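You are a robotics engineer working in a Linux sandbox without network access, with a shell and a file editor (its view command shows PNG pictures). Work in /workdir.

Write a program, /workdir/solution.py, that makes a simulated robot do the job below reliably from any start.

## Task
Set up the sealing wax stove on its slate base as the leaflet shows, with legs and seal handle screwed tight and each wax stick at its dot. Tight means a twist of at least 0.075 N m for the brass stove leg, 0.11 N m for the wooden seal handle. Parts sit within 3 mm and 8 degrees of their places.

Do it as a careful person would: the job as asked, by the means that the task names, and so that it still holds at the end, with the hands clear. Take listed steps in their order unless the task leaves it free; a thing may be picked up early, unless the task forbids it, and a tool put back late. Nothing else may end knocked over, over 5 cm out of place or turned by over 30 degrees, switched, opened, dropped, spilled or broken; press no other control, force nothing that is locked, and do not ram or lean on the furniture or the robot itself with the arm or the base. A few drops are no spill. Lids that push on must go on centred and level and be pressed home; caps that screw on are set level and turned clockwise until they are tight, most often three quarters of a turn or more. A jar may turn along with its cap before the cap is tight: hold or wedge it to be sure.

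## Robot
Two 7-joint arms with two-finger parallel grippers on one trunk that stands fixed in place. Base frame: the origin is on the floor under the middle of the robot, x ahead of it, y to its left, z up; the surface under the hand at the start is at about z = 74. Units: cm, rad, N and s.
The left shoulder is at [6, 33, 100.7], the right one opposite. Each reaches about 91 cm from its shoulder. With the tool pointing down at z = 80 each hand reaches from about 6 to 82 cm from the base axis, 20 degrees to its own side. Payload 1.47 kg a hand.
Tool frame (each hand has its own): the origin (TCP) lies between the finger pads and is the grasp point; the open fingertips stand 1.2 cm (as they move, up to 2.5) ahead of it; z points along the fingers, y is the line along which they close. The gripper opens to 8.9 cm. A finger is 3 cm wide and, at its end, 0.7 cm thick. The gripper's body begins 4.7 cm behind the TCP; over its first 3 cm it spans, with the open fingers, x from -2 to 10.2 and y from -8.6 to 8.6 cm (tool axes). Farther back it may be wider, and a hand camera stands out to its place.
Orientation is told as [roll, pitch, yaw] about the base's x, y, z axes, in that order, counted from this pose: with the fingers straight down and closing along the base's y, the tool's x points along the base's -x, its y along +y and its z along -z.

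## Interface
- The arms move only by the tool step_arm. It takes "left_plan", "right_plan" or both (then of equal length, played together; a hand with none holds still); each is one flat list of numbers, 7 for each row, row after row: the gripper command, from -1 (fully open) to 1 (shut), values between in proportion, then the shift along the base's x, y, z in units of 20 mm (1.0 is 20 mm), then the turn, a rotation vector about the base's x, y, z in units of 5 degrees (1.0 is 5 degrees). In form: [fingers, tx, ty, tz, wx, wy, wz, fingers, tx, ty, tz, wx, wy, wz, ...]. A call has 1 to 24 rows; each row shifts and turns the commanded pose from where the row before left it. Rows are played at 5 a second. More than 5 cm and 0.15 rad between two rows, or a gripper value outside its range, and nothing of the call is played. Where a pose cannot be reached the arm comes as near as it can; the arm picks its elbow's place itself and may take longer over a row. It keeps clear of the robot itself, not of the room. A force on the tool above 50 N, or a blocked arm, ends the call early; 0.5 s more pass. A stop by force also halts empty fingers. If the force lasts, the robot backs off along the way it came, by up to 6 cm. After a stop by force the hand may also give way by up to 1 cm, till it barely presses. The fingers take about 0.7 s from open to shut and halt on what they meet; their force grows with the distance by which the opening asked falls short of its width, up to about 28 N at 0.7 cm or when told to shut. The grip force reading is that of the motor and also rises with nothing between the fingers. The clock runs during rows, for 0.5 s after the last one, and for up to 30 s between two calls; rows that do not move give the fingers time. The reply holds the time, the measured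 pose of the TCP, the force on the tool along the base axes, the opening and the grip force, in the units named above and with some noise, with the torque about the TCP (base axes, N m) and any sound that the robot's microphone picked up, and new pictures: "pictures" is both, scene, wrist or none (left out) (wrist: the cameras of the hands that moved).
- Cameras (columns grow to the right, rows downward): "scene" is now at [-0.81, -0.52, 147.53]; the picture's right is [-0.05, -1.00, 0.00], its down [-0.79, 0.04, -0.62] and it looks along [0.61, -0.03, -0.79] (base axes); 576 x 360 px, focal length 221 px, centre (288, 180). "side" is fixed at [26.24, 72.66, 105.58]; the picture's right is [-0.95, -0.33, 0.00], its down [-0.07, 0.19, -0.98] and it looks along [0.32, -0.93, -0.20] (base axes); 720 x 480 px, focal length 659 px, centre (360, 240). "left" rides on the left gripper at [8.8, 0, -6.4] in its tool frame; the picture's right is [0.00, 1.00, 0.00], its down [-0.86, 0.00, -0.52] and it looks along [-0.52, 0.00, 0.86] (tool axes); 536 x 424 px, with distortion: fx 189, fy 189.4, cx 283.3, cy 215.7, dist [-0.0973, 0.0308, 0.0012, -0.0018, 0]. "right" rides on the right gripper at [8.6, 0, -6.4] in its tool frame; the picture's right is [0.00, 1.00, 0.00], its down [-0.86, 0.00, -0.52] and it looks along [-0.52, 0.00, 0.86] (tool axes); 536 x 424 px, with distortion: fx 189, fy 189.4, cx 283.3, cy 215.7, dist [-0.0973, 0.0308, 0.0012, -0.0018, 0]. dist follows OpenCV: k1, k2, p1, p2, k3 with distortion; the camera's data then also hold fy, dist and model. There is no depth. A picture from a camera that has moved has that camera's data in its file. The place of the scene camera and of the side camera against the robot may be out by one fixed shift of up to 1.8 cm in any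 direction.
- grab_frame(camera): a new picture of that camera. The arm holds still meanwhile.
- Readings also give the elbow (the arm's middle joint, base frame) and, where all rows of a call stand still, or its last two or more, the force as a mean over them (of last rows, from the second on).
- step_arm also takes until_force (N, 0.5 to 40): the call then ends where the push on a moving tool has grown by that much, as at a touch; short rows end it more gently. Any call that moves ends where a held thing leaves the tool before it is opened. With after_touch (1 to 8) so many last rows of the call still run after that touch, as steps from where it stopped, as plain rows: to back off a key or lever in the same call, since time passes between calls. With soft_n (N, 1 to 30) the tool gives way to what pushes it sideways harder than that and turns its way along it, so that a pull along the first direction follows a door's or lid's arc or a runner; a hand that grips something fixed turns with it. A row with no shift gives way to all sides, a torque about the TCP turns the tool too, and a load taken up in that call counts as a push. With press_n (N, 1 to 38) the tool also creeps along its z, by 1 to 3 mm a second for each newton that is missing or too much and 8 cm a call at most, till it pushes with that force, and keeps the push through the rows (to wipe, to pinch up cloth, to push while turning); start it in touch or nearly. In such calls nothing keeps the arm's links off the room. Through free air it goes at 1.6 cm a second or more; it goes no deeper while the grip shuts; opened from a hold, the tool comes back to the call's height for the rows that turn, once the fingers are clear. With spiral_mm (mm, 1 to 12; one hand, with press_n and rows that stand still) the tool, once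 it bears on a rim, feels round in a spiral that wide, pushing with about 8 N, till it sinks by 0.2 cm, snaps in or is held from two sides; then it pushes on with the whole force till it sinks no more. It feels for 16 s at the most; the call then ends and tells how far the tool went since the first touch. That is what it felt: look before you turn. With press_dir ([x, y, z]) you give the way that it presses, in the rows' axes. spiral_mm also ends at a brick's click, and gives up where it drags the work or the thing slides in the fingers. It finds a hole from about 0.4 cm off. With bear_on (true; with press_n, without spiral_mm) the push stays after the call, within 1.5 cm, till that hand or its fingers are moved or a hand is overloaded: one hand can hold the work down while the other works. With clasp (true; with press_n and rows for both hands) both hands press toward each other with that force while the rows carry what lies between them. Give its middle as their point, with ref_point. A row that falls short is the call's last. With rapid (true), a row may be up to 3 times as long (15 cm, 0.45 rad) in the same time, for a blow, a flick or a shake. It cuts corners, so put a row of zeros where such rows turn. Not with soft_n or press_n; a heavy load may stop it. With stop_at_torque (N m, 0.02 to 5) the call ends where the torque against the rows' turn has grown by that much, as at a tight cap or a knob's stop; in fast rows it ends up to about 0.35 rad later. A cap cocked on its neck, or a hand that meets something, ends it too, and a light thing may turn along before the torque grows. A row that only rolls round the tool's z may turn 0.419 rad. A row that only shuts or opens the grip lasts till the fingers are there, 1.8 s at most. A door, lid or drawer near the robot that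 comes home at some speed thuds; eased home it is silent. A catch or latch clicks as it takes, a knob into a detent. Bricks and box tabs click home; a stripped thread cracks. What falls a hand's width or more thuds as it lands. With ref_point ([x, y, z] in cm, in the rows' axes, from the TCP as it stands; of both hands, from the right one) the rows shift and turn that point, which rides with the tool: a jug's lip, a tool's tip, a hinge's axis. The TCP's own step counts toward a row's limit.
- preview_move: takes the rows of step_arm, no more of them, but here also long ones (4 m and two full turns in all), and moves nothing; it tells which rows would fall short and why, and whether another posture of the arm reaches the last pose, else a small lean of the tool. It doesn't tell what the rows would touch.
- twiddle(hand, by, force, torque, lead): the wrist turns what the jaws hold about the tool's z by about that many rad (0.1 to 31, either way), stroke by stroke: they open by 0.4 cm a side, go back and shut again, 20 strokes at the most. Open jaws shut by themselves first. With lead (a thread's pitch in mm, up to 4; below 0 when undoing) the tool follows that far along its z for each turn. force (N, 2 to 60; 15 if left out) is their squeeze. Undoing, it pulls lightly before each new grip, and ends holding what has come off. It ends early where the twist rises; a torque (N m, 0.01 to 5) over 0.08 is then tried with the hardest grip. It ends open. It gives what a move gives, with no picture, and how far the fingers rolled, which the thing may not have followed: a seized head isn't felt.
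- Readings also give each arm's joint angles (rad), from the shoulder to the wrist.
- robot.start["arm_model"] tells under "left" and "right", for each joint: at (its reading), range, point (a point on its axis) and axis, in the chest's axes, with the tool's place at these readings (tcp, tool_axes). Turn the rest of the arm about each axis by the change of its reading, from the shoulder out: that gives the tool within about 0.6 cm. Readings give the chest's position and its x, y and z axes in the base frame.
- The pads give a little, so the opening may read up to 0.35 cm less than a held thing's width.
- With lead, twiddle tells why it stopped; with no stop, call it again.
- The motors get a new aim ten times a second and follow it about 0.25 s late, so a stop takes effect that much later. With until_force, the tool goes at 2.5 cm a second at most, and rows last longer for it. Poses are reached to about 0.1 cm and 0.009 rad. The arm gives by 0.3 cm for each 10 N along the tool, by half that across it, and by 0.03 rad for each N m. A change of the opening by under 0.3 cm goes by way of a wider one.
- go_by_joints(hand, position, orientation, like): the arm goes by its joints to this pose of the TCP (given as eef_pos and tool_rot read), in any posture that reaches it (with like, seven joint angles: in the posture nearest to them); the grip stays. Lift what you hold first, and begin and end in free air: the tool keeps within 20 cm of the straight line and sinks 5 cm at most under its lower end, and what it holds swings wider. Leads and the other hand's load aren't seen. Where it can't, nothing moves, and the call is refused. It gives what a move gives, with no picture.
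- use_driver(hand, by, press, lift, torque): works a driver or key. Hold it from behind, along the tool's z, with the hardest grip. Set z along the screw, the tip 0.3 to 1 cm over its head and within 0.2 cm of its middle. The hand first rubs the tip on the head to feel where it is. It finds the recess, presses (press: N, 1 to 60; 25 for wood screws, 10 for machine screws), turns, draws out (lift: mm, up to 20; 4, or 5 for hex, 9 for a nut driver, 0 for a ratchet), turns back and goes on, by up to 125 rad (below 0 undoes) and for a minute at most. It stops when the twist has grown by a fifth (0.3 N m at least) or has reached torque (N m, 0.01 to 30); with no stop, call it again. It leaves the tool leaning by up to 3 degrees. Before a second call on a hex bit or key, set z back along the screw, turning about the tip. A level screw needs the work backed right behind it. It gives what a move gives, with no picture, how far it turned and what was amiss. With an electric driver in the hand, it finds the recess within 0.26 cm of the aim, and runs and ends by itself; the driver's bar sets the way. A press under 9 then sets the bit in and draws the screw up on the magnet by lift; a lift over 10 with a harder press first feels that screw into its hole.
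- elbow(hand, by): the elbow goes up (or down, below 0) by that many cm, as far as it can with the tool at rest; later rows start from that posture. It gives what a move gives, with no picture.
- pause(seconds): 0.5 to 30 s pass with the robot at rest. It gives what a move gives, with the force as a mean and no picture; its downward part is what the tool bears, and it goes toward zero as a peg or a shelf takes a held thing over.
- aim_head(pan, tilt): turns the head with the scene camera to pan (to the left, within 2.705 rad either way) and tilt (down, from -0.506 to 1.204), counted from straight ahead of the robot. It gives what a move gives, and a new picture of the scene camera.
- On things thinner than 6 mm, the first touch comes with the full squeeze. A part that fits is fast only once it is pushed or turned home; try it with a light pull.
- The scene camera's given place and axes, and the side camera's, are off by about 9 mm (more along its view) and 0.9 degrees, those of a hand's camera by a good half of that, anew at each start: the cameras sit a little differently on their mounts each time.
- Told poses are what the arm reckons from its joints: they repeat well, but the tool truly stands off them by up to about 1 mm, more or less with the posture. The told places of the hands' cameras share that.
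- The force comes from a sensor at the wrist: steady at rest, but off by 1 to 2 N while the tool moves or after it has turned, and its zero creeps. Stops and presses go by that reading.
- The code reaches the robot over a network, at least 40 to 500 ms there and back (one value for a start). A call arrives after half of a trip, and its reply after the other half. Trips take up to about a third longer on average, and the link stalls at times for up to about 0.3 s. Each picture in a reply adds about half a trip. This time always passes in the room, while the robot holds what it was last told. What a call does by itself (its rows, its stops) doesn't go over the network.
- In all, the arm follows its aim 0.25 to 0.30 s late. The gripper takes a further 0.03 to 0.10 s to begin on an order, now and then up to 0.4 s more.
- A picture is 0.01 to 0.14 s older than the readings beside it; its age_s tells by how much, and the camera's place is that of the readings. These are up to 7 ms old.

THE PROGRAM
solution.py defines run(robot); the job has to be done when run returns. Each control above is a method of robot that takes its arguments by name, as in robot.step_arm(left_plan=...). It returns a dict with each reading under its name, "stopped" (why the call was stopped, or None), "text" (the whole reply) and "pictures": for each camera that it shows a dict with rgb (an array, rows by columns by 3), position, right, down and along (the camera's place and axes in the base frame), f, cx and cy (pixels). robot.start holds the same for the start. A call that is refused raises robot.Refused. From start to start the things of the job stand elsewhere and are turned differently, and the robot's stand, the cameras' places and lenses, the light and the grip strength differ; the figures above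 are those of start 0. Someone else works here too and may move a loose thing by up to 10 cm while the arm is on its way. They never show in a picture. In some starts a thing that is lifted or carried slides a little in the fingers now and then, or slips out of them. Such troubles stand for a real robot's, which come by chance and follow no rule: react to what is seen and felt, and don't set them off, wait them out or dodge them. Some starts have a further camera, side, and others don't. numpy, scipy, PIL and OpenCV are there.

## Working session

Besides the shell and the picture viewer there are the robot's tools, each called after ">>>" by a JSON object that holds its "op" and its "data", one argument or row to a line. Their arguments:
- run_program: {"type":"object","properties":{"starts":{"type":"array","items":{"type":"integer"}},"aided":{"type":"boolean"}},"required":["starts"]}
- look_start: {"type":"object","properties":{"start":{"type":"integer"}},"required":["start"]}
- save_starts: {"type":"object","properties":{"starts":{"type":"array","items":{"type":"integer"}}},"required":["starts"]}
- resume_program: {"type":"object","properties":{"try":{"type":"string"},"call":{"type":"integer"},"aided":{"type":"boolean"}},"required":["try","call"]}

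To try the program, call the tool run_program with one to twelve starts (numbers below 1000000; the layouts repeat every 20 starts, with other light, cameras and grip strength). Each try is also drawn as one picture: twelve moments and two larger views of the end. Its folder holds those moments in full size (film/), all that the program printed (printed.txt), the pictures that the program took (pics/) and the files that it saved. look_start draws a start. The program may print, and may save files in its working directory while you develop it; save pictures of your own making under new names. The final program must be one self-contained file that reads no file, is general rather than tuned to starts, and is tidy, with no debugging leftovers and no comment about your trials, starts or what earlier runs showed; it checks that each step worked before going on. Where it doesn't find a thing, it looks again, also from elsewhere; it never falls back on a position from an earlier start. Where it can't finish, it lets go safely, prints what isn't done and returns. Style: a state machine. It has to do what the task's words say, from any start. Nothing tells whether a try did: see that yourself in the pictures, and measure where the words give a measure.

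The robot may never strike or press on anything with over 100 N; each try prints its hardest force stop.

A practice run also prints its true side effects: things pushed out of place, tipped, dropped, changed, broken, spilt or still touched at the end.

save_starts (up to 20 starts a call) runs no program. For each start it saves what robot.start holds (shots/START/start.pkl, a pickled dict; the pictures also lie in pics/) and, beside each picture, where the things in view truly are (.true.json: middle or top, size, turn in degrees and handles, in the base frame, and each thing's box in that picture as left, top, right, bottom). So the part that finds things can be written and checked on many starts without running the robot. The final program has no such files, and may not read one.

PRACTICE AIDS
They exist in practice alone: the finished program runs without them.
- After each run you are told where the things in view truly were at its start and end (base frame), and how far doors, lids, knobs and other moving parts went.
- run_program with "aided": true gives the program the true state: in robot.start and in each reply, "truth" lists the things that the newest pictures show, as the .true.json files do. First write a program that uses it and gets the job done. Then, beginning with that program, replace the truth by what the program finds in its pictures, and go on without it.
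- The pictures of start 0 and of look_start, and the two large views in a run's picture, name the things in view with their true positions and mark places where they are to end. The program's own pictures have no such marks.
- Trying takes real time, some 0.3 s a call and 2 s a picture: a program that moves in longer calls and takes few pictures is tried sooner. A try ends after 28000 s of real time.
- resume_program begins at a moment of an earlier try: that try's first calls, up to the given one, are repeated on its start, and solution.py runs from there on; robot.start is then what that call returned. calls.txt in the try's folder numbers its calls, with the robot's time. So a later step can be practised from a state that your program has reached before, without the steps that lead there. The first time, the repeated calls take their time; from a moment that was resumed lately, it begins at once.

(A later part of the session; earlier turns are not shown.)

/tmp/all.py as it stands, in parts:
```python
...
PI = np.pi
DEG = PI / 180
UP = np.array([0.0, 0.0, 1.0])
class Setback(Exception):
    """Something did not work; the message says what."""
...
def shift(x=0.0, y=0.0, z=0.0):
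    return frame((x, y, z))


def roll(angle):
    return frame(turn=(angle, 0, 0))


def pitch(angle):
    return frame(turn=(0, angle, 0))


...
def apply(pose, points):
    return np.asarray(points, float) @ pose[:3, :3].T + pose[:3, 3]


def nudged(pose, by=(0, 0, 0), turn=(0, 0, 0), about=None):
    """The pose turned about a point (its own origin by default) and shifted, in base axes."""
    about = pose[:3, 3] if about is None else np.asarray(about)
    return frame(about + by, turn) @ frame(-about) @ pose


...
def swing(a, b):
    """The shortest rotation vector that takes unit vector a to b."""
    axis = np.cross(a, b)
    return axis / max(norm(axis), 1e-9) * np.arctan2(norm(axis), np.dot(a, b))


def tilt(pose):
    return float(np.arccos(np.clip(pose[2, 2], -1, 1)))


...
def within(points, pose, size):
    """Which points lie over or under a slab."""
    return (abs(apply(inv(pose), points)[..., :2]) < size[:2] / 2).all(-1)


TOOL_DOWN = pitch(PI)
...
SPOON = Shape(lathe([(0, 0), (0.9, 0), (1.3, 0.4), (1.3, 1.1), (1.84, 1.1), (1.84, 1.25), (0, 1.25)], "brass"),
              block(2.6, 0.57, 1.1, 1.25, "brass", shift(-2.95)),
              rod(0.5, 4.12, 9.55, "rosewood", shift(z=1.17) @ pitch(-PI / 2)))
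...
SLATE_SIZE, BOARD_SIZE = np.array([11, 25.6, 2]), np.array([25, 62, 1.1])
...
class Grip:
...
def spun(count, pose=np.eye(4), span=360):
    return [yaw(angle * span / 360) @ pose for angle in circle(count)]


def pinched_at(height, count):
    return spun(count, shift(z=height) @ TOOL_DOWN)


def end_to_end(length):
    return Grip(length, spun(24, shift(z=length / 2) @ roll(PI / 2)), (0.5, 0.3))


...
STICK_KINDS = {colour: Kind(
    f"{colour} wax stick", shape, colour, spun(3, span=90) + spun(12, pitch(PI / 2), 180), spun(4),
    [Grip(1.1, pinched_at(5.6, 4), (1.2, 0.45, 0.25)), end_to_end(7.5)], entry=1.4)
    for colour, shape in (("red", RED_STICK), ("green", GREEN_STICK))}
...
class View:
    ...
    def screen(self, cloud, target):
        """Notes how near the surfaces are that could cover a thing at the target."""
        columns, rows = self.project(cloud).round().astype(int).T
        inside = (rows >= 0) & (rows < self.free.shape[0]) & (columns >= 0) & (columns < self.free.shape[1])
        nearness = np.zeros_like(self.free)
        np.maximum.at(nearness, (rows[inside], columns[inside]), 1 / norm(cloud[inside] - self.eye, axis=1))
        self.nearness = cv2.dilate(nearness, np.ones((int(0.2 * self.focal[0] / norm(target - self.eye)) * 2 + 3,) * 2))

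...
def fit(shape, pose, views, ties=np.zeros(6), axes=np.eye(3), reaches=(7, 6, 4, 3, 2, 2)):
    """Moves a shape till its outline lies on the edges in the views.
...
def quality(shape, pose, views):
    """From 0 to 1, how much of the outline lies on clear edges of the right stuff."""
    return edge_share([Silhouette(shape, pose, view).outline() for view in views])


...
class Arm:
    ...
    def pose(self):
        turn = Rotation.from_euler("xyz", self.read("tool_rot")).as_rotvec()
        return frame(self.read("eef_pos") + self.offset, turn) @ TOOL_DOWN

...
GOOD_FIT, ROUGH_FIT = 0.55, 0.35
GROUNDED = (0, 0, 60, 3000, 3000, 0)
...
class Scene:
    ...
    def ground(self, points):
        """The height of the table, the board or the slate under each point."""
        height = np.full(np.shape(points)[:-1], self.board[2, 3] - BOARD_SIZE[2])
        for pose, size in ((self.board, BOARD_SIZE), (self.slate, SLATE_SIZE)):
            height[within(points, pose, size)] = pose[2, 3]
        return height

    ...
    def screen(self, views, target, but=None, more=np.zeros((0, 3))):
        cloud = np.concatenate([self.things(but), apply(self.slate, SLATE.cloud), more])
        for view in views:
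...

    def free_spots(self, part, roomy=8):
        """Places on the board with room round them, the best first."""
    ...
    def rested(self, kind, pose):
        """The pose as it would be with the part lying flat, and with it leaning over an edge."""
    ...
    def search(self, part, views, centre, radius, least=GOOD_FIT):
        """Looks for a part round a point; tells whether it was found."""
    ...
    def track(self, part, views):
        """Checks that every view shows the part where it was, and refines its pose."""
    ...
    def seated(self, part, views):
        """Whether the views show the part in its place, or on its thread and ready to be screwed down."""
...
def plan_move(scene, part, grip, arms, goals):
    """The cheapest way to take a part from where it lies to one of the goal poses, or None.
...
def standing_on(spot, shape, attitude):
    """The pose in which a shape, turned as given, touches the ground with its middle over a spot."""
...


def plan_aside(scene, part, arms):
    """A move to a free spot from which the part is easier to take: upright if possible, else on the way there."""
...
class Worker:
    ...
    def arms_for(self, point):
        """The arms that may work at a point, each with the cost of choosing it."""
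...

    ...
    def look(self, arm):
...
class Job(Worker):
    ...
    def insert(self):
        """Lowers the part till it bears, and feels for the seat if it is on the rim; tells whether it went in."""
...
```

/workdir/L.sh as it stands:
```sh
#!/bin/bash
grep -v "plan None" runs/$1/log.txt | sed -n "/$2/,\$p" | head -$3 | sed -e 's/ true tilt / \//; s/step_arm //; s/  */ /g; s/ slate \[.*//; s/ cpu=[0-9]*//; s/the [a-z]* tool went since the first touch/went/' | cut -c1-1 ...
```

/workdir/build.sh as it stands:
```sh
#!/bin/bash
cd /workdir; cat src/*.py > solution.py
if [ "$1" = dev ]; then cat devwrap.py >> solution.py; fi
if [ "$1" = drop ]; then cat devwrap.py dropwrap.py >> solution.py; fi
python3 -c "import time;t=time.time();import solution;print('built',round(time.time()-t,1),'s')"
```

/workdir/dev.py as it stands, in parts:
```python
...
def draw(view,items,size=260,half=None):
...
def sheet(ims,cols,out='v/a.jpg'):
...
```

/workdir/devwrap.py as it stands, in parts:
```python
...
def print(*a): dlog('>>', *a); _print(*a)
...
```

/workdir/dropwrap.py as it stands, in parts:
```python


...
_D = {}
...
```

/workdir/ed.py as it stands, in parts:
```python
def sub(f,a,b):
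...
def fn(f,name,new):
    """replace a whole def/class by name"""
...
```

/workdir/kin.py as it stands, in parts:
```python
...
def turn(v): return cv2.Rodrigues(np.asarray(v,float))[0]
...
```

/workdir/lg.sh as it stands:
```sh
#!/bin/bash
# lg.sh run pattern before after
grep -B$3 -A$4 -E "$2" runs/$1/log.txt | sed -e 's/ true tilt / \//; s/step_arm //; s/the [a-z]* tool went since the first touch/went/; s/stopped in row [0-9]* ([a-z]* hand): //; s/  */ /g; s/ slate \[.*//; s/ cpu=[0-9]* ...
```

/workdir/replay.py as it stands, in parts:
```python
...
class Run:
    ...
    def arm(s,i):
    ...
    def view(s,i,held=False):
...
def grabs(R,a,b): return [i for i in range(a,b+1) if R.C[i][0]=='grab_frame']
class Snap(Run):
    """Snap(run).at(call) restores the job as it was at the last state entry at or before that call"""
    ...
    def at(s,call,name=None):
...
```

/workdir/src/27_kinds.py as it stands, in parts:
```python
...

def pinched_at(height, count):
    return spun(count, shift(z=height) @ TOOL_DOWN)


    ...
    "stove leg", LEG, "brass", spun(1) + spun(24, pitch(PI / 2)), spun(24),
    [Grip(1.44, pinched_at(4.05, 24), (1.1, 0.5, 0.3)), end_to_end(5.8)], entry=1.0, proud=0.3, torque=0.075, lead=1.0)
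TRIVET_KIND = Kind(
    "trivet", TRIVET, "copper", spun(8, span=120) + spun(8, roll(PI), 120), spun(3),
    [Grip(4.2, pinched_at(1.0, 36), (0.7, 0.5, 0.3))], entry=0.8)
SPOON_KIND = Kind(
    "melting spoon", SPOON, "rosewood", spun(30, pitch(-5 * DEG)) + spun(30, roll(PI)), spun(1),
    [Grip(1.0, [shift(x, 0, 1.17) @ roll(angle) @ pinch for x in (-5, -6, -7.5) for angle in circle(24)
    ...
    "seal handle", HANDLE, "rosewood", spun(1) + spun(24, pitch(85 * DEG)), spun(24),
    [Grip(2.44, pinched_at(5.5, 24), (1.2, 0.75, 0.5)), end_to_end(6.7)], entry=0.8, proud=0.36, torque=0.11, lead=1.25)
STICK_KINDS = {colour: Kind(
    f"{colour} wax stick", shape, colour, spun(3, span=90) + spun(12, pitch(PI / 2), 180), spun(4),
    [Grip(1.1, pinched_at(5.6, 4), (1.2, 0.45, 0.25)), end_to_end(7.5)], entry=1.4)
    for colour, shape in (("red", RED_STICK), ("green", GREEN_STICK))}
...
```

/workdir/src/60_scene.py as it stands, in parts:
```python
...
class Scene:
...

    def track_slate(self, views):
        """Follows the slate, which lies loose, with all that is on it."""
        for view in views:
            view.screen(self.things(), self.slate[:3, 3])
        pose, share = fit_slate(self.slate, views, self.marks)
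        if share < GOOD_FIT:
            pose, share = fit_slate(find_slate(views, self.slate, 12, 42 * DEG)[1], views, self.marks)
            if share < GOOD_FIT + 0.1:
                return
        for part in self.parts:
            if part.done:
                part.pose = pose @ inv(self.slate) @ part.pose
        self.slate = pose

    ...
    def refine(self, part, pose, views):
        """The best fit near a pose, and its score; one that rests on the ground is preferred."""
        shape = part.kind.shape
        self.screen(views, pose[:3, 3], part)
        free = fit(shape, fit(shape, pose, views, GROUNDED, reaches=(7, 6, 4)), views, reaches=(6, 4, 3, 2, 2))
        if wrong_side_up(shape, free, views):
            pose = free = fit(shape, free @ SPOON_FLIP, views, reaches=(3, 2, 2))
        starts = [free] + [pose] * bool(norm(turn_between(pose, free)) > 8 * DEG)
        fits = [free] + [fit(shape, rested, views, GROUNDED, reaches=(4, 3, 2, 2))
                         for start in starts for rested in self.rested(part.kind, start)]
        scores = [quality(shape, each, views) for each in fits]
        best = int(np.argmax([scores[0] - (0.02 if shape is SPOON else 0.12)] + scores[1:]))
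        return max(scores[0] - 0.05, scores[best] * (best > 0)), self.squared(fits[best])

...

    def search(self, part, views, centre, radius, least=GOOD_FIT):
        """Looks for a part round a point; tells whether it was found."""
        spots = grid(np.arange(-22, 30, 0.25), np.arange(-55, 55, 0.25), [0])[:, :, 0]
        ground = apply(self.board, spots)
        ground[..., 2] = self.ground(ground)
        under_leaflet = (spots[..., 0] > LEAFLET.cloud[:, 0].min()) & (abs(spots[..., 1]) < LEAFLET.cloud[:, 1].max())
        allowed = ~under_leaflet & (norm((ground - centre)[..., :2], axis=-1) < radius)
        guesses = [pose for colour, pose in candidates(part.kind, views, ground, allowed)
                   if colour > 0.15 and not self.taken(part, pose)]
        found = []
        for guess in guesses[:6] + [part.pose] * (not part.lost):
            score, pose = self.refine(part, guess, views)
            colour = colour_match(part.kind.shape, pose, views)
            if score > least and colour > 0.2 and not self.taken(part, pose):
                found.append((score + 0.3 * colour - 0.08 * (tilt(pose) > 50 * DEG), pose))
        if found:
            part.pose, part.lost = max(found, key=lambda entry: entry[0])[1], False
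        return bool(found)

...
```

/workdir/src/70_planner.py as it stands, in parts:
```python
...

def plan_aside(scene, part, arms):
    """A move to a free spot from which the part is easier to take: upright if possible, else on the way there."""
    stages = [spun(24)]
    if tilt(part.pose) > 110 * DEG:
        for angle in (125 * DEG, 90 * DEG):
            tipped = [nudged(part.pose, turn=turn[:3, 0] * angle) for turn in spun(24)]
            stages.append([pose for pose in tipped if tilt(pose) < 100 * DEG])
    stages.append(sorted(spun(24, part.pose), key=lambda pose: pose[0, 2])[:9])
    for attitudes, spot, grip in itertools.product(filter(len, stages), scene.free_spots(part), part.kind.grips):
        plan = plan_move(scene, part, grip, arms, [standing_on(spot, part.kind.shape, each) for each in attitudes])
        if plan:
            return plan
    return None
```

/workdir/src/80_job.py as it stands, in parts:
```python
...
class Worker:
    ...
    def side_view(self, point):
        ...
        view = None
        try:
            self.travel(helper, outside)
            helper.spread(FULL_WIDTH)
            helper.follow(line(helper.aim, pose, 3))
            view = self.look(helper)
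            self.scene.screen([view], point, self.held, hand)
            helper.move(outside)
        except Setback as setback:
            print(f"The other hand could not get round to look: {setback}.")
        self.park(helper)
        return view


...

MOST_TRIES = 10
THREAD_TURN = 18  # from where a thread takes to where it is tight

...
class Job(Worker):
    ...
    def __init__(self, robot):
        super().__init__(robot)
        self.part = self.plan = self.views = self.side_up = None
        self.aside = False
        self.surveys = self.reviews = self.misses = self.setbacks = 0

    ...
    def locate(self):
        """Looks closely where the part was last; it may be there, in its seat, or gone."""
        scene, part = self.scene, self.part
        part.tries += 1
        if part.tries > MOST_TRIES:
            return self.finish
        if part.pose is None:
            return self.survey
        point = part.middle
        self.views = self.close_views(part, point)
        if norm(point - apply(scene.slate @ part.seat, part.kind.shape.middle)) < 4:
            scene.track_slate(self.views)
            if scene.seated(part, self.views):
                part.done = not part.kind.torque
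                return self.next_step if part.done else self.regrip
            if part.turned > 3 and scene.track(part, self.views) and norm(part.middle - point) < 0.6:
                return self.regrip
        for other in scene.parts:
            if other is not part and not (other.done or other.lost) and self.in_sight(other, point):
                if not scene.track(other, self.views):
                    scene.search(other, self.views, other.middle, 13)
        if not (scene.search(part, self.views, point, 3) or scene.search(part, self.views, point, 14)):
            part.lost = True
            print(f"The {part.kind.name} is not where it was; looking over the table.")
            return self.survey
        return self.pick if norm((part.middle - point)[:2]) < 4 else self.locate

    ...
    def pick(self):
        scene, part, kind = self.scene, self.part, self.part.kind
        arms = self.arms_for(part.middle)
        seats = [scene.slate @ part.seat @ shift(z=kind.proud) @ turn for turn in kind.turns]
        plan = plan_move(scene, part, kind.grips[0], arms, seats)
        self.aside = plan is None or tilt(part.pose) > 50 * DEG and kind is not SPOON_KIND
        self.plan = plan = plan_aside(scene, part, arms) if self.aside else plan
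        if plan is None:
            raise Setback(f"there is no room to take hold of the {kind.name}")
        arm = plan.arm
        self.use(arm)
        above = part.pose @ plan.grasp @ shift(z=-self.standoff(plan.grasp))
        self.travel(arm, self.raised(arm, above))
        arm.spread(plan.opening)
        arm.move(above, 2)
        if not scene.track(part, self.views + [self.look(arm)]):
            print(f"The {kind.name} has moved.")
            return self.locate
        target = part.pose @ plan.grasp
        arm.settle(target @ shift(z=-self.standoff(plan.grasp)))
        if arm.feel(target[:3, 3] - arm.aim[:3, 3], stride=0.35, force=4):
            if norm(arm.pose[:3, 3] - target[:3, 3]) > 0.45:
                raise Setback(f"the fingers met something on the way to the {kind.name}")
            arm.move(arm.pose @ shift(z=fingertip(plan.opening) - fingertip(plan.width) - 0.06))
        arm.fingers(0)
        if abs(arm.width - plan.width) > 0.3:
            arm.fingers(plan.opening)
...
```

View /workdir/v/a.jpg

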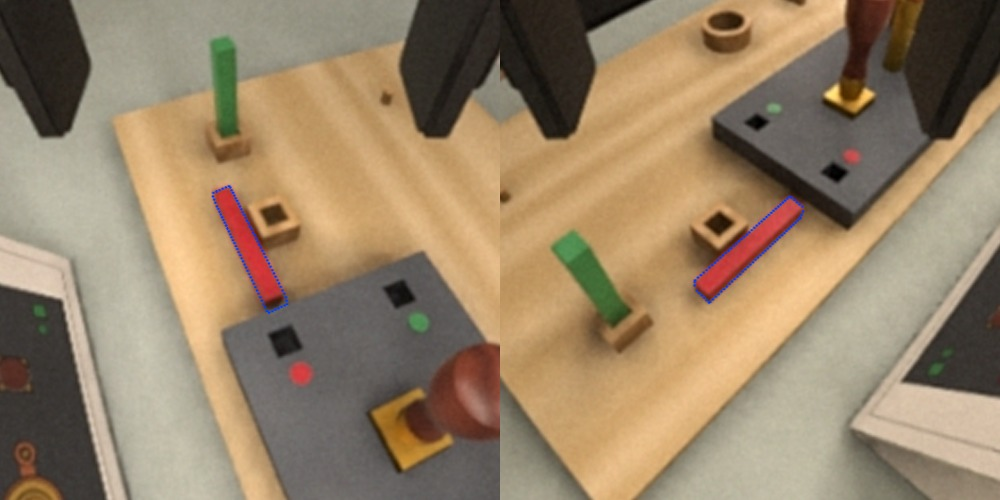

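```bash
cd /workdir && cat > /tmp/e.py <<'E'
import sys;sys.path.insert(0,'/workdir')
from ed import *
sub('27','''def pinched_at(height, count):
    return spun(count, shift(z=height) @ TOOL_DOWN)
''','''def pinched_at(heights, count):
    return [pinch for height in np.ravel(heights) for pinch in spun(count, shift(z=height) @ TOOL_DOWN)]
''')
sub('27','''    [Grip(1.44, pinched_at(4.05, 24), (1.1, 0.5, 0.3)), end_to_end(5.8)], entry=1.0, proud=0.3, torque=0.075, lead=1.0)''',
'''    [Grip(1.44, pinched_at(4.05, 24), (1.1, 0.5, 0.3)), Grip(1.3, pinched_at(0.8, 24), (0.45, 0.3)), end_to_end(5.8)],
    entry=1.0, proud=0.3, torque=0.075, lead=1.0)''')
sub('27','''    [Grip(2.44, pinched_at(5.5, 24), (1.2, 0.75, 0.5)), end_to_end(6.7)], entry=0.8, proud=0.36, torque=0.11, lead=1.25)''',
'''    [Grip(2.44, pinched_at(5.5, 24), (1.2, 0.75, 0.5)), Grip(1.52, pinched_at(0.7, 24), (0.5, 0.3)), end_to_end(6.7)],
    entry=0.8, proud=0.36, torque=0.11, lead=1.25)''')
sub('27','''    [Grip(1.1, pinched_at(5.6, 4), (1.2, 0.45, 0.25)), end_to_end(7.5)], entry=1.4)''',
'''    [Grip(1.1, pinched_at(5.6, 4), (1.2, 0.45, 0.25)), Grip(1.1, pinched_at((0.6, 2, 3.75, 6.9), 4), (0.45, 0.25)),
     end_to_end(7.5)], entry=1.4)''')
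fn('70','plan_aside','''def plan_aside(scene, part, arms):
    """A move to a free spot from which the part is easier to take: upright if possible, else on the way there."""
    stages, askew = [spun(24)], tilt(part.pose)
    squat = part.kind.shape.corners[:, 2].max() < 3  # such a part falls upright from a slant
    for slant in np.array([20, 40, 55, 75, 90]) * DEG:
        if squat and askew > 1.6 * slant + 10 * DEG:
            righting = swing(part.pose[:3, 2], UP) * (1 - slant / askew)
            tipped = [nudged(part.pose, turn=turn[:3, :3] @ righting) for turn in spun(12)]
            stages.append([each for pose in tipped if tilt(pose) < slant + 15 * DEG for each in spun(8, pose)])
    stages.append(sorted(spun(24, part.pose), key=lambda pose: pose[0, 2])[:9])
    for attitudes, spot, grip in itertools.product(stages, scene.free_spots(part), part.kind.grips):
        plan = plan_move(scene, part, grip, arms, [standing_on(spot, part.kind.shape, each) for each in attitudes])
        if plan:
            return plan
    return None
''')
E
python3 /tmp/e.py; cat > /tmp/a.py <<'E'
import sys;sys.path.insert(0,'/workdir')
from replay import *
def show(j):
    p=j.part;t=time.time();q=plan_aside(j.scene,p,j.arms_for(p.middle))
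    print(p.kind.name,round(tilt(p.pose)/DEG),q and f'{q.arm.hand} cost {q.cost:.2f} w {q.width} tcp {q.grasp[:3,3]} slant {180-tilt(p.pose@q.grasp)/DEG:.0f}>{180-tilt(q.goal@q.grasp)/DEG:.0f} goal tilt {tilt(q.goal)/DEG:.0f} at {q.goal[:3,3]}',f'{time.time()-t:.1f}s')
R=Snap('014_start29')
for c in(309,313,317): show(R.at(c,'pick'))
R=Snap('014_start34')
for c in(213,239,265): show(R.at(c,'pick'))
E
python3 /tmp/a.py; ./lg.sh 012_start14 "no room" 22 8 | grep -v "plan None"
```

```text
red wax stick 92 None 0.9s
red wax stick 91 None 0.9s
red wax stick 92 None 0.8s
seal 125 right cost 3.14 w 2.4 tcp [-2.06  0.    0.54] slant 5>65 goal tilt 55 at [ 43.53 -15.32  76.1 ] 2.7s
seal 125 right cost 3.63 w 2.4 tcp [-2.17  0.    0.57] slant 20>65 goal tilt 40 at [ 43.58 -15.57  75.9 ] 0.8s
seal 125 right cost 4.26 w 2.4 tcp [-2.17  0.    0.57] slant 20>65 goal tilt 40 at [ 43.67 -15.43  75.9 ] 1.3s
 SIDE VIEW True
 hold: vs plan [-0.18 0.01 0.01] [ 0.04 -0.27 -0.58] at [45.39 25.83 82.73] tilt 67.1 err [ 0.49 0.53 -0.27] /113 dyaw 0.2
[179] t=485 locate melting spoon
 search melting spoon True [0.82 0.87] at [48.41 26.24 74.66] tilt 5.0 err [-0.09 0.14 -1.24] /169 dyaw 1.0
[185] t=496 pick melting spoon
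>> Setback: there is no room to take hold of the melting spoon.
[185] t=496 recover melting spoon
[185] t=496 locate melting spoon
 search melting spoon True [0.93 0.9 ] at [48.43 26.25 75.19] tilt 12.5 err [-0.07 0.15 -0.71] /169 dyaw 0.2
[189] t=504 pick melting spoon
 plan left cost 3.16 tcp [-8.7 -0.58 3.33] lean 15 slant 3 open 2.4 twist 2.2>2.1 0.3s
 track melting spoon True [0.9 0.89 0.9 ] at [48.44 26.22 75.25] tilt 9.5 err [-0.06 0.12 -0.65] /169 dyaw -0.3
[196] t=515 set_aside melting spoon
```

```bash
cd /workdir && grep -n "search red" runs/014_start29/log.txt | cut -c1-150; cat > /tmp/a.py <<'E'
import sys;sys.path.insert(0,'/workdir')
from replay import *
R=Snap('014_start29');j=R.at(309,'pick');p=j.part;sc=j.scene
vs=[R.view(g) for g in grabs(R,303,309)[-2:]];sc.screen(vs,p.middle,p);sh=p.kind.shape
ims=[]
for q in [p.pose]+[fit(sh,r,vs,GROUNDED,reaches=(4,3,2,2)) for r in sc.rested(p.kind,p.pose)]:
    print(quality(sh,q,vs),(inv(sc.board)@q)[2],apply(inv(sc.board)@q,sh.middle))
    ims+=[draw(v,[(sh,q)],400) for v in vs]
sheet(ims,4)
E
python3 /tmp/a.py
```

```text
119:    search red wax stick True [0.79 0.81] at [ 53.19 -25.08  78.85] tilt 0.0 err [-0.01 -0.08  0.05] true tilt 0 dyaw 0.0
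128:    search red wax stick True [0.86 0.83] at [ 55.01 -24.49  75.64] tilt 90.0 err [-0.09 -0.09  0.04] true tilt 90 dyaw 42.4
130:    search red wax stick True [0.96 0.92] at [ 54.98 -24.41  75.58] tilt 91.8 err [-0.12 -0.01 -0.02] true tilt 90 dyaw -26.8
152:    search red wax stick True [0.91 0.96] at [ 54.98 -24.4   75.62] tilt 91.3 err [-0.12 -0.    0.02] true tilt 90 dyaw -30.7
174:    search red wax stick True [0.93 0.97] at [ 54.97 -24.4   75.59] tilt 91.5 err [-0.13  0.   -0.01] true tilt 90 dyaw -28.7
196:    search red wax stick True [0.96 0.94] at [ 54.97 -24.4   75.59] tilt 91.5 err [-0.13  0.   -0.01] true tilt 90 dyaw -28.9
218:    search red wax stick True [0.92 0.95] at [ 54.96 -24.39  75.59] tilt 91.9 err [-0.14  0.01 -0.01] true tilt 90 dyaw -26.5
240:    search red wax stick True [0.92 0.97] at [ 54.99 -24.41  75.64] tilt 91.6 err [-0.11 -0.01  0.04] true tilt 90 dyaw -28.1
262:    search red wax stick True [0.97 0.95] at [ 54.99 -24.4   75.59] tilt 91.5 err [-0.11 -0.   -0.01] true tilt 90 dyaw -28.7
284:    search red wax stick True [0.86 0.77] at [ 55.01 -24.46  75.65] tilt 90.0 err [-0.09 -0.06  0.05] true tilt 90 dyaw -34.0
0.9352212827672836 [-0.99  0.15 -0.03  0.6 ] [  7.78 -17.41   0.48]
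0.8068112760516452 [-1.    0.   -0.    0.55] [  7.81 -17.45   0.55]
```

View /workdir/v/a.jpg

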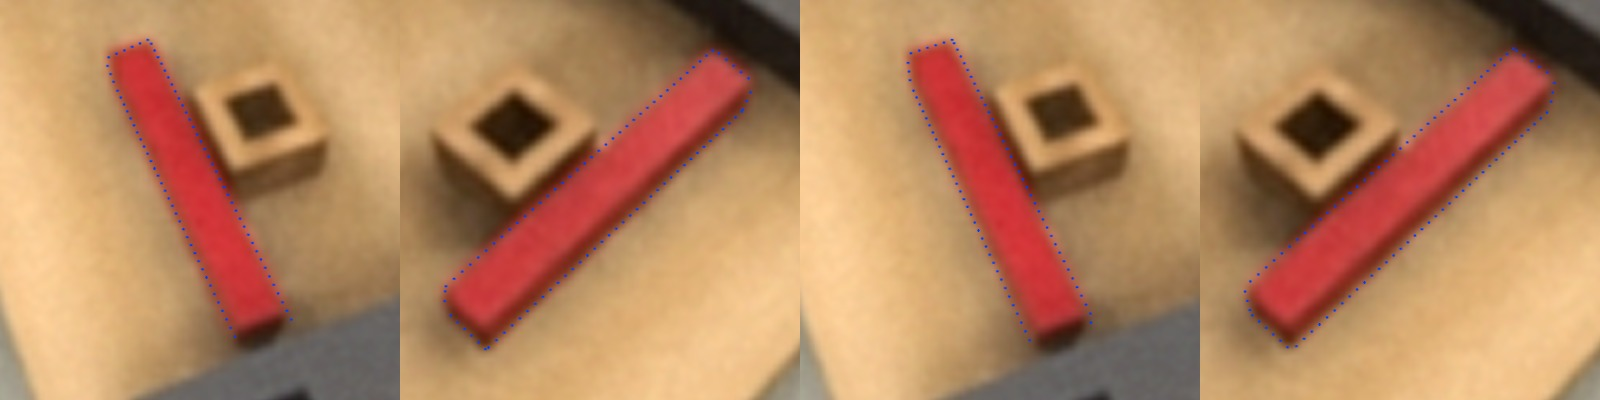

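```bash
cd /workdir && cat > /tmp/e.py <<'E'
import sys;sys.path.insert(0,'/workdir')
from ed import *
sub('60','''        best = int(np.argmax([scores[0] - (0.02 if shape is SPOON else 0.12)] + scores[1:]))
''','''        corners = apply(free, shape.corners)
        sunk = np.clip((self.ground(corners) - corners[:, 2]).max() - 0.08, 0, 0.15)
        best = int(np.argmax([scores[0] - sunk - (0.02 if shape is SPOON else 0.12)] + scores[1:]))
''')
sub('60','''    def search(self, part, views, centre, radius, least=GOOD_FIT):
        """Looks for a part round a point; tells whether it was found."""''','''    def search(self, part, views, centre, radius, least=GOOD_FIT, lift=0.0):
        """Looks for a part round a point, on the ground or lifted over it; tells whether it was found."""''')
sub('60','''        ground[..., 2] = self.ground(ground)
''','''        ground[..., 2] = self.ground(ground) + lift
''')
sub('80','''        if norm(point - apply(scene.slate @ part.seat, part.kind.shape.middle)) < 4:''','''        if norm((point - apply(scene.slate @ part.seat, part.kind.shape.middle))[:2]) < 5:''')
sub('80','''        if not (scene.search(part, self.views, point, 3) or scene.search(part, self.views, point, 14)):
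''','''        by_stove = within(point, scene.slate, SLATE_SIZE + 6)
        if not (scene.search(part, self.views, point, 3) or scene.search(part, self.views, point, 14)
                or any(scene.search(part, self.views, point, 9, GOOD_FIT + 0.1, lift) for lift in LEDGES * by_stove)):
''')
sub('80','''MOST_TRIES = 10
''','''MOST_TRIES = 15
LEDGES = (1.3, 2.6, 3.9, 5.2, 6.3)  # heights at which a fallen part may lie on the stove
''')
sub('80','LEDGES * by_stove','LEDGES * bool(by_stove)')
sub('80','''        if not scene.track(part, self.views + [self.look(arm)]):
            print(f"The {kind.name} has moved.")
            return self.locate
''','''        if not scene.track(part, self.views + [self.look(arm)]) and norm(part.middle - self.doubted) > 0.4:
            print(f"The {kind.name} has moved, or the hand's shade hides it; looking again.")
            self.doubted = part.middle
            return self.locate
''')
sub('80','''        self.aside = False
''','''        self.aside, self.doubted = False, np.zeros(3)
''')
E
python3 /tmp/e.py; cat > /tmp/a.py <<'E'
import sys;sys.path.insert(0,'/workdir')
from replay import *
def show(j):
    p=j.part;t=time.time();q=plan_aside(j.scene,p,j.arms_for(p.middle))
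    print(p.kind.name,round(tilt(p.pose)/DEG),q and f'{q.arm.hand} cost {q.cost:.2f} w {q.width} tcp {q.grasp[:3,3]} slant {180-tilt(p.pose@q.grasp)/DEG:.0f}>{180-tilt(q.goal@q.grasp)/DEG:.0f} goal tilt {tilt(q.goal)/DEG:.0f} at {q.goal[:3,3]}',f'{time.time()-t:.1f}s')
R=Snap('014_start29')
for c in(309,313,317):
    j=R.at(c,'pick');vs=[R.view(g) for g in grabs(R,c-6,c)[-2:]];print(j.scene.search(j.part,vs,j.part.middle,3));show(j)
E
python3 /tmp/a.py
```

```text
True
red wax stick 90 right cost 2.96 w 1.1 tcp [-2.29  0.    6.1 ] slant 0>0 goal tilt 90 at [ 41.12 -26.08  75.63] 0.9s
True
red wax stick 90 right cost 2.89 w 1.1 tcp [-2.29  0.    6.1 ] slant 0>0 goal tilt 90 at [ 41.11 -26.09  75.63] 0.7s
True
red wax stick 90 right cost 2.99 w 1.1 tcp [-2.29  0.    6.1 ] slant 0>0 goal tilt 90 at [ 41.11 -26.09  75.63] 0.7s
```

```bash
cd /workdir && cat > /tmp/e.py <<'E'
import sys;sys.path.insert(0,'/workdir')
from ed import *
sub('70','''            righting = swing(part.pose[:3, 2], UP) * (1 - slant / askew)
''','''            righting = swing(part.pose[:3, :3] @ (0.001, 0, 1), UP) * (1 - slant / askew)
''')
E
python3 /tmp/e.py; time python3 plantest.py 0 160
```

```text
2 014_start34 stove leg tilt 90 at slate [ 2.  16.3 -1.3] NO PLAN 2s
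26 014_start38 trivet tilt 180 at slate [-4.1 25.7 -1.2] NO PLAN 2s
33 014_start38 trivet tilt 180 at slate [-1.1 19.7 -1.2] NO PLAN 2s
38 014_start23 trivet tilt 180 at slate [-6.6 22.7 -1.2] NO PLAN 2s
39 014_start38 melting spoon tilt 180 at slate [-9.6 -1.5 -1.3] > 180 > 180 > 180 > 180 > 180 LOOP 74s
45 014_start38 melting spoon tilt 180 at slate [-9.5  3.6 -1.3] > 180 > 180 > 180 > 180 > 180 LOOP 76s
76 014_start26 trivet tilt 180 at slate [ 9.6 37.3 -2.3] NO PLAN 2s
96 014_start34 melting spoon tilt 180 at slate [-11.3   7.6  -1.3] > 180 > 180 > 180 > 180 > 180 LOOP 76s
106 014_start26 melting spoon tilt 180 at slate [-21.8  -0.2  -2.4] > 180 > 180 > 180 > 180 > 180 LOOP 69s
133 014_start26 melting spoon tilt 180 at slate [-22.9   1.7  -2.4] > 180 > 180 > 180 > 180 > 180 LOOP 65s
138 014_start29 melting spoon tilt 180 at slate [-13.9   9.8  -1.3] > 180 > 180 > 180 > 180 > 180 LOOP 67s
143 014_start38 trivet tilt 174 at slate [-4.8 33.2 -2.1] NO PLAN 2s
148 160 [27 69 52]
real	5m50.869s
user	10m43.762s
sys	0m42.211s
```

```bash
cd /workdir && cat > /tmp/a.py <<'E'
import sys;sys.path.insert(0,'/workdir')
from plantest import *
import dev
pm=dev.plan_move
def pm2(scene,part,grip,arms,goals):
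    t=time.time();q=pm(scene,part,grip,arms,goals);print(f'  w{grip.width} goal tilt {tilt(goals[0])/DEG:.0f} n{len(goals)} at {apply(inv(scene.slate),goals[0][:3,3])}',q and f'{q.arm.hand} cost {q.cost:.2f} slant {180-tilt(part.pose@q.grasp)/DEG:.0f}>{180-tilt(q.goal@q.grasp)/DEG:.0f}',f'{time.time()-t:.1f}s');return q
dev.plan_move=pm2
for s in map(int,sys.argv[1:]):
    r,j=setup(s);print(r,[(p.kind.name,apply(inv(j.scene.slate),p.middle).round(1)) for p in j.scene.parts if not p.done])
    try:j.choose_move()
    except Setback as e: print(e)
E
python3 /tmp/a.py 39 | cut -c1-330 | awk 'NR==1||NR%8==2||NR%8==3'; python3 /tmp/a.py 26 | head -2 | cut -c1-400; grep -h "plan .* slant" runs/012_start14/log.txt runs/012_start0/log.txt | awk '$4>3'
```

```text
014_start38 [('melting spoon', array([-9.6, -1.5, -1.3])), ('seal', array([-21. ,  -8.5,  -2.1])), ('seal handle', array([-19.1, -26.7,   0.8])), ('red wax stick', array([  0.5, -18. ,   1.7])), ('green wax stick', array([  0.5, -25. ,   1.7]))]
  w1.0 goal tilt 0 n1 at [0.  2.8 5.1] None 0.4s
  w1.0 goal tilt 0 n24 at [-11.19 -13.95  -2.  ] None 0.3s
  w3.68 goal tilt 0 n24 at [-11.07  26.05  -2.  ] None 0.0s
  w1.0 goal tilt 20 n96 at [-15.32 -12.24   0.64] None 0.4s
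  w3.68 goal tilt 20 n96 at [-15.2   27.76   0.64] None 0.0s
  w1.0 goal tilt 40 n96 at [-15.25 -12.31   3.63] None 0.3s
  w3.68 goal tilt 40 n96 at [-15.13  27.69   3.63] None 0.1s
  w1.0 goal tilt 55 n96 at [-15.05 -12.49   5.44] None 0.4s
  w3.68 goal tilt 55 n96 at [-14.93  27.51   5.44] None 0.1s
  w1.0 goal tilt 75 n96 at [-14.63 -12.88   7.05] None 0.4s
  w3.68 goal tilt 75 n96 at [-14.51  27.12   7.05] None 0.1s
  w1.0 goal tilt 90 n96 at [-14.22 -13.26   7.55] None 0.4s
  w3.68 goal tilt 90 n96 at [-14.1   26.74   7.55] None 0.1s
  w1.0 goal tilt 180 n9 at [-13.4  -16.24  -0.34] left cost 1.89 slant 0>0 0.5s
014_start38 [('trivet', array([-4.1, 25.7, -1.2])), ('melting spoon', array([-19. ,  -0.5,  -1.8])), ('seal', array([-21. ,  -8.5,  -2.1])), ('seal handle', array([-19.1, -26.7,   0.8])), ('red wax stick', array([  0.5, -18. ,   1.7])), ('green wax stick', array([  0.5, -25. ,   1.7]))]
  w4.2 goal tilt 0 n24 at [-5.39 26.05 -2.  ] None 0.1s
    plan left cost 5.62 tcp [-6.63  0.6  -1.07] lean 133 slant 59 open 2.4 twist -1.6>-0.5 0.5s
    plan left cost 3.16 tcp [-8.7  -0.58  3.33] lean 15 slant 3 open 2.4 twist 2.2>2.1 0.3s
    plan left cost 5.13 tcp [-6.88  0.    3.49] lean 15 slant 17 open 2.4 twist -1.0>-1.9 2.7s
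    plan left cost 3.87 tcp [-7.08 -0.52 -0.77] lean 119 slant 56 open 2.4 twist 1.6>1.2 0.5s
```

```bash
cd /workdir && cat > /tmp/e.py <<'E'
import sys;sys.path.insert(0,'/workdir')
from ed import *
sub('27','spun(30, roll(PI)), spun(1)','spun(30, pitch(4 * DEG) @ roll(PI)), spun(1)')
sub('27','''[Grip(4.2, pinched_at(1.0, 36), (0.7, 0.5, 0.3))], entry=0.8)''','''[Grip(4.2, pinched_at(1.0, 36), (0.7, 0.5, 0.3)), Grip(4.2, pinched_at(0.4, 36), (0.5, 0.3))], entry=0.8)''')
sub('plantest.py',"rng.choice(list(first))","rng.choice([k for k in first if str(k) in os.environ.get('P','0123456789')])")
sub('plantest.py',"t=rng.random();","t=rng.beta(.5,.5);")
E
python3 /tmp/e.py; time P=45 python3 plantest.py 0 40;  time P=123789 python3 plantest.py 100 260
```

```text
40 40 [21 16  3]
127 014_start26 stove leg tilt 89 at slate [ 4.4 15.8 -1.3] > 89 > 90 > 90 > 90 > 90 LOOP 5s
188 014_start25 stove leg tilt 87 at slate [ 6.5 16.3 -1.3] NO PLAN 2s
207 014_start21 stove leg tilt 89 at slate [3.9 8.2 0.7] > 89 > 90 > 90 > 90 > 90 LOOP 5s
248 014_start26 stove leg tilt 90 at slate [-1.9 17.9 -1.3] > 90 > 90 > 90 > 90 > 90 LOOP 5s
156 160 [ 0 79 77]
real	1m30.982s
user	2m45.270s
sys	0m8.001s

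real	1m20.212s
user	2m35.103s
sys	0m1.834s
```

```bash
cd /workdir && cat > /tmp/a.py <<'E'
import sys;sys.path.insert(0,'/workdir')
from plantest import *
import dev
pm=dev.plan_move
def pm2(scene,part,grip,arms,goals):
    t=time.time();q=pm(scene,part,grip,arms,goals)
    if q: print(f'  w{grip.width} from {part.middle} axis {part.pose[:2,2]} goal tilt {tilt(goals[0])/DEG:.0f} n{len(goals)} at {q.goal[:3,3]}',q and f'{q.arm.hand} cost {q.cost:.2f} slant {180-tilt(part.pose@q.grasp)/DEG:.0f}>{180-tilt(q.goal@q.grasp)/DEG:.0f}',f'{time.time()-t:.1f}s')
    return q
dev.plan_move=pm2
for s in map(int,sys.argv[1:]):
    print(one(s))
E
P=123789 python3 /tmp/a.py 127 207 101 102 103 104 105 106 107 108
```

```text
  w1.44 from [57.02  8.63 75.78] axis [0.94 0.35] goal tilt 89 n9 at [48.32 12.06 75.74] left cost 4.01 slant 16>16 0.3s
  w1.44 from [46.11 13.87 75.79] axis [-0.77  0.64] goal tilt 90 n9 at [48.32 12.06 75.79] left cost 2.63 slant 0>0 0.1s
  w1.44 from [46.11 13.87 75.79] axis [-0.77  0.64] goal tilt 90 n9 at [48.32 12.06 75.79] left cost 2.63 slant 0>0 0.1s
  w1.44 from [46.11 13.87 75.79] axis [-0.77  0.64] goal tilt 90 n9 at [48.32 12.06 75.79] left cost 2.63 slant 0>0 0.1s
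  w1.44 from [46.11 13.87 75.79] axis [-0.77  0.64] goal tilt 90 n9 at [48.32 12.06 75.79] left cost 2.63 slant 0>0 0.1s
(False, 4, '127 014_start26 stove leg tilt 89 at slate [ 4.4 15.8 -1.3] > 89 > 90 > 90 > 90 > 90 LOOP', 5.12848162651062)
  w1.44 from [51.66 -8.95 77.81] axis [0.9  0.43] goal tilt 89 n9 at [44.11  1.77 75.75] left cost 2.97 slant 3>3 0.1s
  w1.44 from [42.27  3.94 75.81] axis [-0.65  0.76] goal tilt 90 n9 at [44.11  1.77 75.81] left cost 2.61 slant 0>0 0.1s
  w1.44 from [42.27  3.94 75.81] axis [-0.65  0.76] goal tilt 90 n9 at [44.11  1.77 75.81] left cost 2.61 slant 0>0 0.1s
  w1.44 from [42.27  3.94 75.81] axis [-0.65  0.76] goal tilt 90 n9 at [44.11  1.77 75.81] left cost 2.61 slant 0>0 0.1s
  w1.44 from [42.27  3.94 75.81] axis [-0.65  0.76] goal tilt 90 n9 at [44.11  1.77 75.81] left cost 2.61 slant 0>0 0.1s
(False, 4, '207 014_start21 stove leg tilt 89 at slate [3.9 8.2 0.7] > 89 > 90 > 90 > 90 > 90 LOOP', 6.0392560958862305)
  w1.1 from [ 62.57 -21.3   75.78] axis [0.98 0.17] goal tilt 90 n9 at [ 50.81 -24.32  75.78] right cost 5.12 slant 0>0 0.1s
  w1.1 from [ 49.22 -20.93  75.78] axis [-0.42  0.91] goal tilt 0 n24 at [ 49.22 -20.93  75.23] right cost 4.16 slant 45>45 0.0s
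  w1.1 from [ 49.22 -20.93  78.98] axis [0. 0.] goal tilt 0 n4 at [ 59.74 -17.98  75.83] right cost 0.09 slant 0>0 0.0s
(True, 2, '101 014_start25 green wax stick tilt 90 at slate [ -0.2 -14.5  -1.4] > 90 > 0', 0.7541773319244385)
  w1.3 from [62.76 12.33 74.69] axis [0.63 0.77] goal tilt 90 n9 at [48.78 15.55 75.79] left cost 5.75 slant 15>15 0.1s
  w1.44 from [47.11 17.87 75.79] axis [-0.58  0.81] goal tilt 0 n24 at [47.12 17.87 75.06] left cost 4.80 slant 45>45 0.1s
  w1.44 from [47.11 17.87 77.91] axis [0. 0.] goal tilt 0 n24 at [55.53 -2.65 77.36] left cost 0.00 slant 0>0 0.1s
(True, 2, '102 014_start26 stove leg tilt 90 at slate [10.2 19.5 -2.4] > 90 > 0', 1.1209475994110107)
  w1.44 from [51.96  8.42 75.79] axis [0.75 0.66] goal tilt 0 n24 at [46.11 13.87 75.06] left cost 5.71 slant 30>60 0.1s
  w1.44 from [46.11 13.87 77.91] axis [0. 0.] goal tilt 0 n24 at [55.53 -2.65 77.36] left cost 0.01 slant 0>0 0.1s
(True, 1, '103 014_start26 stove leg tilt 90 at slate [-0.6 15.6 -1.3] > 0', 0.25099945068359375)
  w1.1 from [ 57.52 -18.12  77.63] axis [-0.97 -0.24] goal tilt 0 n24 at [ 39.25 -20.83  75.08] right cost 5.07 slant 60>30 0.1s
  w1.1 from [ 39.25 -20.83  78.83] axis [0. 0.] goal tilt 0 n4 at [ 55.72 -18.13  75.68] right cost 0.04 slant 0>0 0.0s
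(True, 1, '104 014_start29 red wax stick tilt 90 at slate [  4.8 -11.2   0.5] > 0', 0.10389184951782227)
  w2.44 from [ 47.17 -31.58  76.14] axis [0.13 0.99] goal tilt 0 n24 at [ 39.31 -22.89  75.06] right cost 5.92 slant 29>60 0.3s
  w2.44 from [ 39.31 -22.89  78.95] axis [0. 0.] goal tilt 0 n24 at [ 52.77 -12.72  78.42] right cost 0.02 slant 0>0 0.1s
(True, 1, '105 014_start23 seal handle tilt 85 at slate [ -5.7 -24.6  -0.9] > 0', 0.3869147300720215)
  w1.44 from [57.46  9.87 75.79] axis [-0.26 -0.97] goal tilt 90 n9 at [48.54 16.34 75.79] left cost 5.09 slant 0>0 0.2s
  w1.44 from [47.11 13.87 75.79] axis [-0.5  -0.87] goal tilt 0 n24 at [47.11 13.87 75.06] left cost 4.79 slant 45>45 0.1s
  w1.44 from [47.11 13.87 77.91] axis [0. 0.] goal tilt 0 n24 at [49.68 -2.63 77.36] left cost 0.00 slant 0>0 0.1s
(True, 2, '106 014_start26 stove leg tilt 90 at slate [ 4.8 17.  -1.3] > 90 > 0', 1.2664368152618408)
  w6.7 from [ 49.08 -38.76  76.17] axis [0.86 0.51] goal tilt 85 n9 at [ 36.99 -30.29  75.83] right cost 7.72 slant 60>60 5.2s
  w2.44 from [ 34.28 -33.06  76.17] axis [-0.7  -0.71] goal tilt 0 n24 at [ 34.28 -33.06  75.08] right cost 3.74 slant 55>30 0.1s
  w2.44 from [ 34.28 -33.06  78.97] axis [0. 0.] goal tilt 0 n24 at [ 47.79 -22.86  78.44] right cost 0.01 slant 0>0 0.1s
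(True, 2, '107 014_start21 seal handle tilt 85 at slate [  1.3 -21.7  -0.9] > 85 > 0', 7.858203411102295)
  w1.1 from [ 44.56 -39.57  75.63] axis [0.86 0.51] goal tilt 0 n24 at [ 34.28 -33.06  75.08] right cost 5.56 slant 45>45 0.1s
  w1.1 from [ 34.28 -33.06  78.83] axis [0. 0.] goal tilt 0 n4 at [ 44.75 -28.21  75.68] right cost 0.08 slant 0>0 0.0s
(True, 1, '108 014_start21 green wax stick tilt 90 at slate [ -3.2 -22.6  -1.5] > 0', 0.09926319122314453)
```

```bash
cd /workdir && cat > /tmp/e.py <<'E'
import sys;sys.path.insert(0,'/workdir')
from ed import *
sub('70','''    stages.append(sorted(spun(24, part.pose), key=lambda pose: pose[0, 2])[:9])
''','''    as_it_lies = spun(24, part.pose)
    stages += [sorted(as_it_lies[4:-3], key=lambda pose: pose[0, 2])[:6], as_it_lies]  # best with its top to the robot
''')
sub('80','''        if not self.plan:
            raise Setback(f"there is no room to take hold of the {kind.name}")
''','''        if not self.plan:
            scene.postpone(part)
            raise Setback(f"there is no room to take hold of the {kind.name}")
''')
sub('60','''    def track_slate(self, views):''','''    def postpone(self, part):
        """Lets the next part of the same step of the leaflet go first, which may clear the way."""
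        index = self.parts.index(part)
        for other in self.parts[index + 1:index + 2]:
            if other.kind is part.kind:
                part.seat, other.seat = other.seat, part.seat
            if other.kind is part.kind or part.kind in STICK_KINDS.values():
                self.parts[index:index + 2] = other, part

    def track_slate(self, views):''')
E
python3 /tmp/e.py;  time P=123789 python3 plantest.py 100 400
```

```text
127 014_start26 stove leg tilt 89 at slate [ 4.4 15.8 -1.3] > 89 > 90 > 0 2s
145 014_start26 stove leg tilt 90 at slate [ 1.8 18.8 -1.3] > 90 > 90 > 0 2s
164 014_start26 stove leg tilt 90 at slate [ 5.4 12.5  0.7] > 90 > 90 > 0 7s
168 014_start25 stove leg tilt 90 at slate [ 2.5 20.5 -1.3] > 90 > 90 > 0 2s
188 014_start25 stove leg tilt 87 at slate [ 6.5 16.3 -1.3] NO PLAN 5s
211 014_start23 stove leg tilt 90 at slate [ 2.7 20.1 -1.3] > 90 > 90 > 0 3s
218 014_start29 red wax stick tilt 90 at slate [ -2.7 -18.7  -1.5] > 90 > 90 > 0 2s
246 014_start29 stove leg tilt 89 at slate [5.2 3.1 0.7] > 89 > 90 > 0 5s
291 014_start21 stove leg tilt 90 at slate [ 0.5 22.6 -1.3] > 90 > 90 > 0 3s
311 014_start25 stove leg tilt 90 at slate [ 5.6 13.9 -1.3] NO PLAN 27s
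317 014_start23 green wax stick tilt 90 at slate [  4.7 -19.7  -1.5] > 90 > 90 > 0 2s
348 014_start23 stove leg tilt 90 at slate [ 4.4 27.6 -1.3] > 90 > 90 > 0 3s
355 014_start26 stove leg tilt 90 at slate [ 5.4 11.8  0.7] > 90 > 90 > 0 5s
371 014_start38 stove leg tilt 90 at slate [ 1.4 23.3 -1.3] > 90 > 90 > 0 2s
377 014_start34 stove leg tilt 82 at slate [ 5.4 11.8  0.7] > 82 > 90 > 0 11s
389 014_start23 stove leg tilt 90 at slate [ 4.2 15.1 -1.3] > 90 > 90 > 0 2s
298 300 [  0 152 132  14]
real	3m15.129s
user	6m21.510s
sys	0m3.338s
```

```bash
cd /workdir && cat > /tmp/e.py <<'E'
import sys;sys.path.insert(0,'/workdir')
from ed import *
fn('60','postpone','''    def postpone(self, part):
        """Lets the next part of the same step of the leaflet go first, which may clear the way."""
        index = self.parts.index(part)
        other = self.parts[min(index + 1, len(self.parts) - 1)]
        if other is not part and not other.done and (other.kind is part.kind or part.kind in STICK_KINDS.values()):
            self.parts[index:index + 2] = other, part
            if other.kind is part.kind:
                part.seat, other.seat = other.seat, part.seat
''')
sub('80','''        except Setback as setback:
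            print(f"Setback: {setback}.")''','''        except (Setback, ValueError, IndexError, cv2.error) as setback:
            print(f"Setback: {setback}.")''')
E
python3 /tmp/e.py; grep -n -A10 "def postpone" src/60*; ./L.sh 014_start26 "TEST DROP melting" 8; cat > /tmp/a.py <<'E'
import sys;sys.path.insert(0,'/workdir')
from replay import *
R=Snap('014_start26')
cs=[i for i,st,d in R.S if st=='locate' and d['part']==5][1:5]
for c in cs:
    nxt=[i for i,st,d in R.S if i>c][0]
    vs=None
    for lift in (0,)+LEDGES:
        j=R.at(c,'locate');vs=vs or [R.view(g) for g in grabs(R,c+1,nxt)[-2:]];t=time.time()
        print(c,lift,j.scene.search(j.part,vs,j.part.middle,9,.65,lift),apply(inv(j.scene.slate),j.part.pose[:3,3]),tilt(j.part.pose)/DEG,time.time()-t)
    j=R.at(c,'locate');print('seated',j.scene.seated(j.part,vs))
E
python3 /tmp/a.py
```

```text
64:    def postpone(self, part):
65-        """Lets the next part of the same step of the leaflet go first, which may clear the way."""
66-        index = self.parts.index(part)
67-        other = self.parts[min(index + 1, len(self.parts) - 1)]
68-        if other is not part and not other.done and (other.kind is part.kind or part.kind in STICK_KINDS.values()):
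69-            self.parts[index:index + 2] = other, part
70-            if other.kind is part.kind:
71-                part.seat, other.seat = other.seat, part.seat
72-
73-    def track_slate(self, views):
74-        """Follows the slate, which lies loose, with all that is on it."""
>> TEST DROP melting spoon foot at [ 0.1 2.8 10.6]
>> Setback: test.
[206] t=524 recover melting spoon
[207] t=525 locate melting spoon
 search melting spoon False [0.1 0.09] at [52.64 -0.33 77.95] tilt 0.3 err [-0.16 -0.03 -5.15] /0 dyaw 1.1
 search melting spoon False [0.1 0.09] at [52.64 -0.33 77.95] tilt 0.3 err [-0.16 -0.03 -5.15] /0 dyaw 1.1
>> The melting spoon is not where it was; looking over the table.
[212] t=531 survey melting spoon

207 0 False [0.02 2.81 0.01] 0.32458411830235884 3.3582472801208496
207 1.3 False [0.02 2.81 0.01] 0.32458411830235884 2.873225450515747
207 2.6 False [0.02 2.81 0.01] 0.32458411830235884 2.189371109008789
207 3.9 False [0.02 2.81 0.01] 0.32458411830235884 2.8919615745544434
207 5.2 False [0.02 2.81 0.01] 0.32458411830235884 3.1427032947540283
207 6.3 False [0.02 2.81 0.01] 0.32458411830235884 2.612994432449341
seated True
221 0 False [0.02 2.81 0.01] 0.32458411830235884 3.688459634780884
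221 1.3 False [0.02 2.81 0.01] 0.32458411830235884 3.263227701187134
221 2.6 False [0.02 2.81 0.01] 0.32458411830235884 3.028602123260498
221 3.9 True [-0.1   2.82  5.1 ] 4.3612194168054215 3.388099431991577
221 5.2 True [-0.06  2.82  5.13] 3.008685905609835 4.03505802154541
221 6.3 False [0.02 2.81 0.01] 0.32458411830235884 3.025209665298462
seated True
235 0 False [0.02 2.81 0.01] 0.32458411830235884 3.8750088214874268
235 1.3 False [0.02 2.81 0.01] 0.32458411830235884 3.570059061050415
235 2.6 False [0.02 2.81 0.01] 0.32458411830235884 2.927164316177368
235 3.9 False [0.02 2.81 0.01] 0.32458411830235884 3.2141106128692627
235 5.2 False [0.02 2.81 0.01] 0.32458411830235884 3.395505905151367
235 6.3 False [0.02 2.81 0.01] 0.32458411830235884 3.638988733291626
seated True
249 0 False [0.38 3.55 0.13] 33.33798671238981 4.552771091461182
249 1.3 False [0.38 3.55 0.13] 33.33798671238981 4.718313932418823
249 2.6 False [0.38 3.55 0.13] 33.33798671238981 4.866680383682251
249 3.9 False [0.38 3.55 0.13] 33.33798671238981 5.358304977416992
249 5.2 False [0.38 3.55 0.13] 33.33798671238981 3.6302335262298584
249 6.3 True [0.14 2.85 5.3 ] 0.8964998192642049 3.626533269882202
seated True
```

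```bash
cd /workdir && ./build.sh dev && timeout 500 python3 mock.py 3 2>&1 | tail -5; ./build.sh drop
```

```text
built 0.5 s
['3'] sim 707s real 50s bad []
built 0.5 s
```

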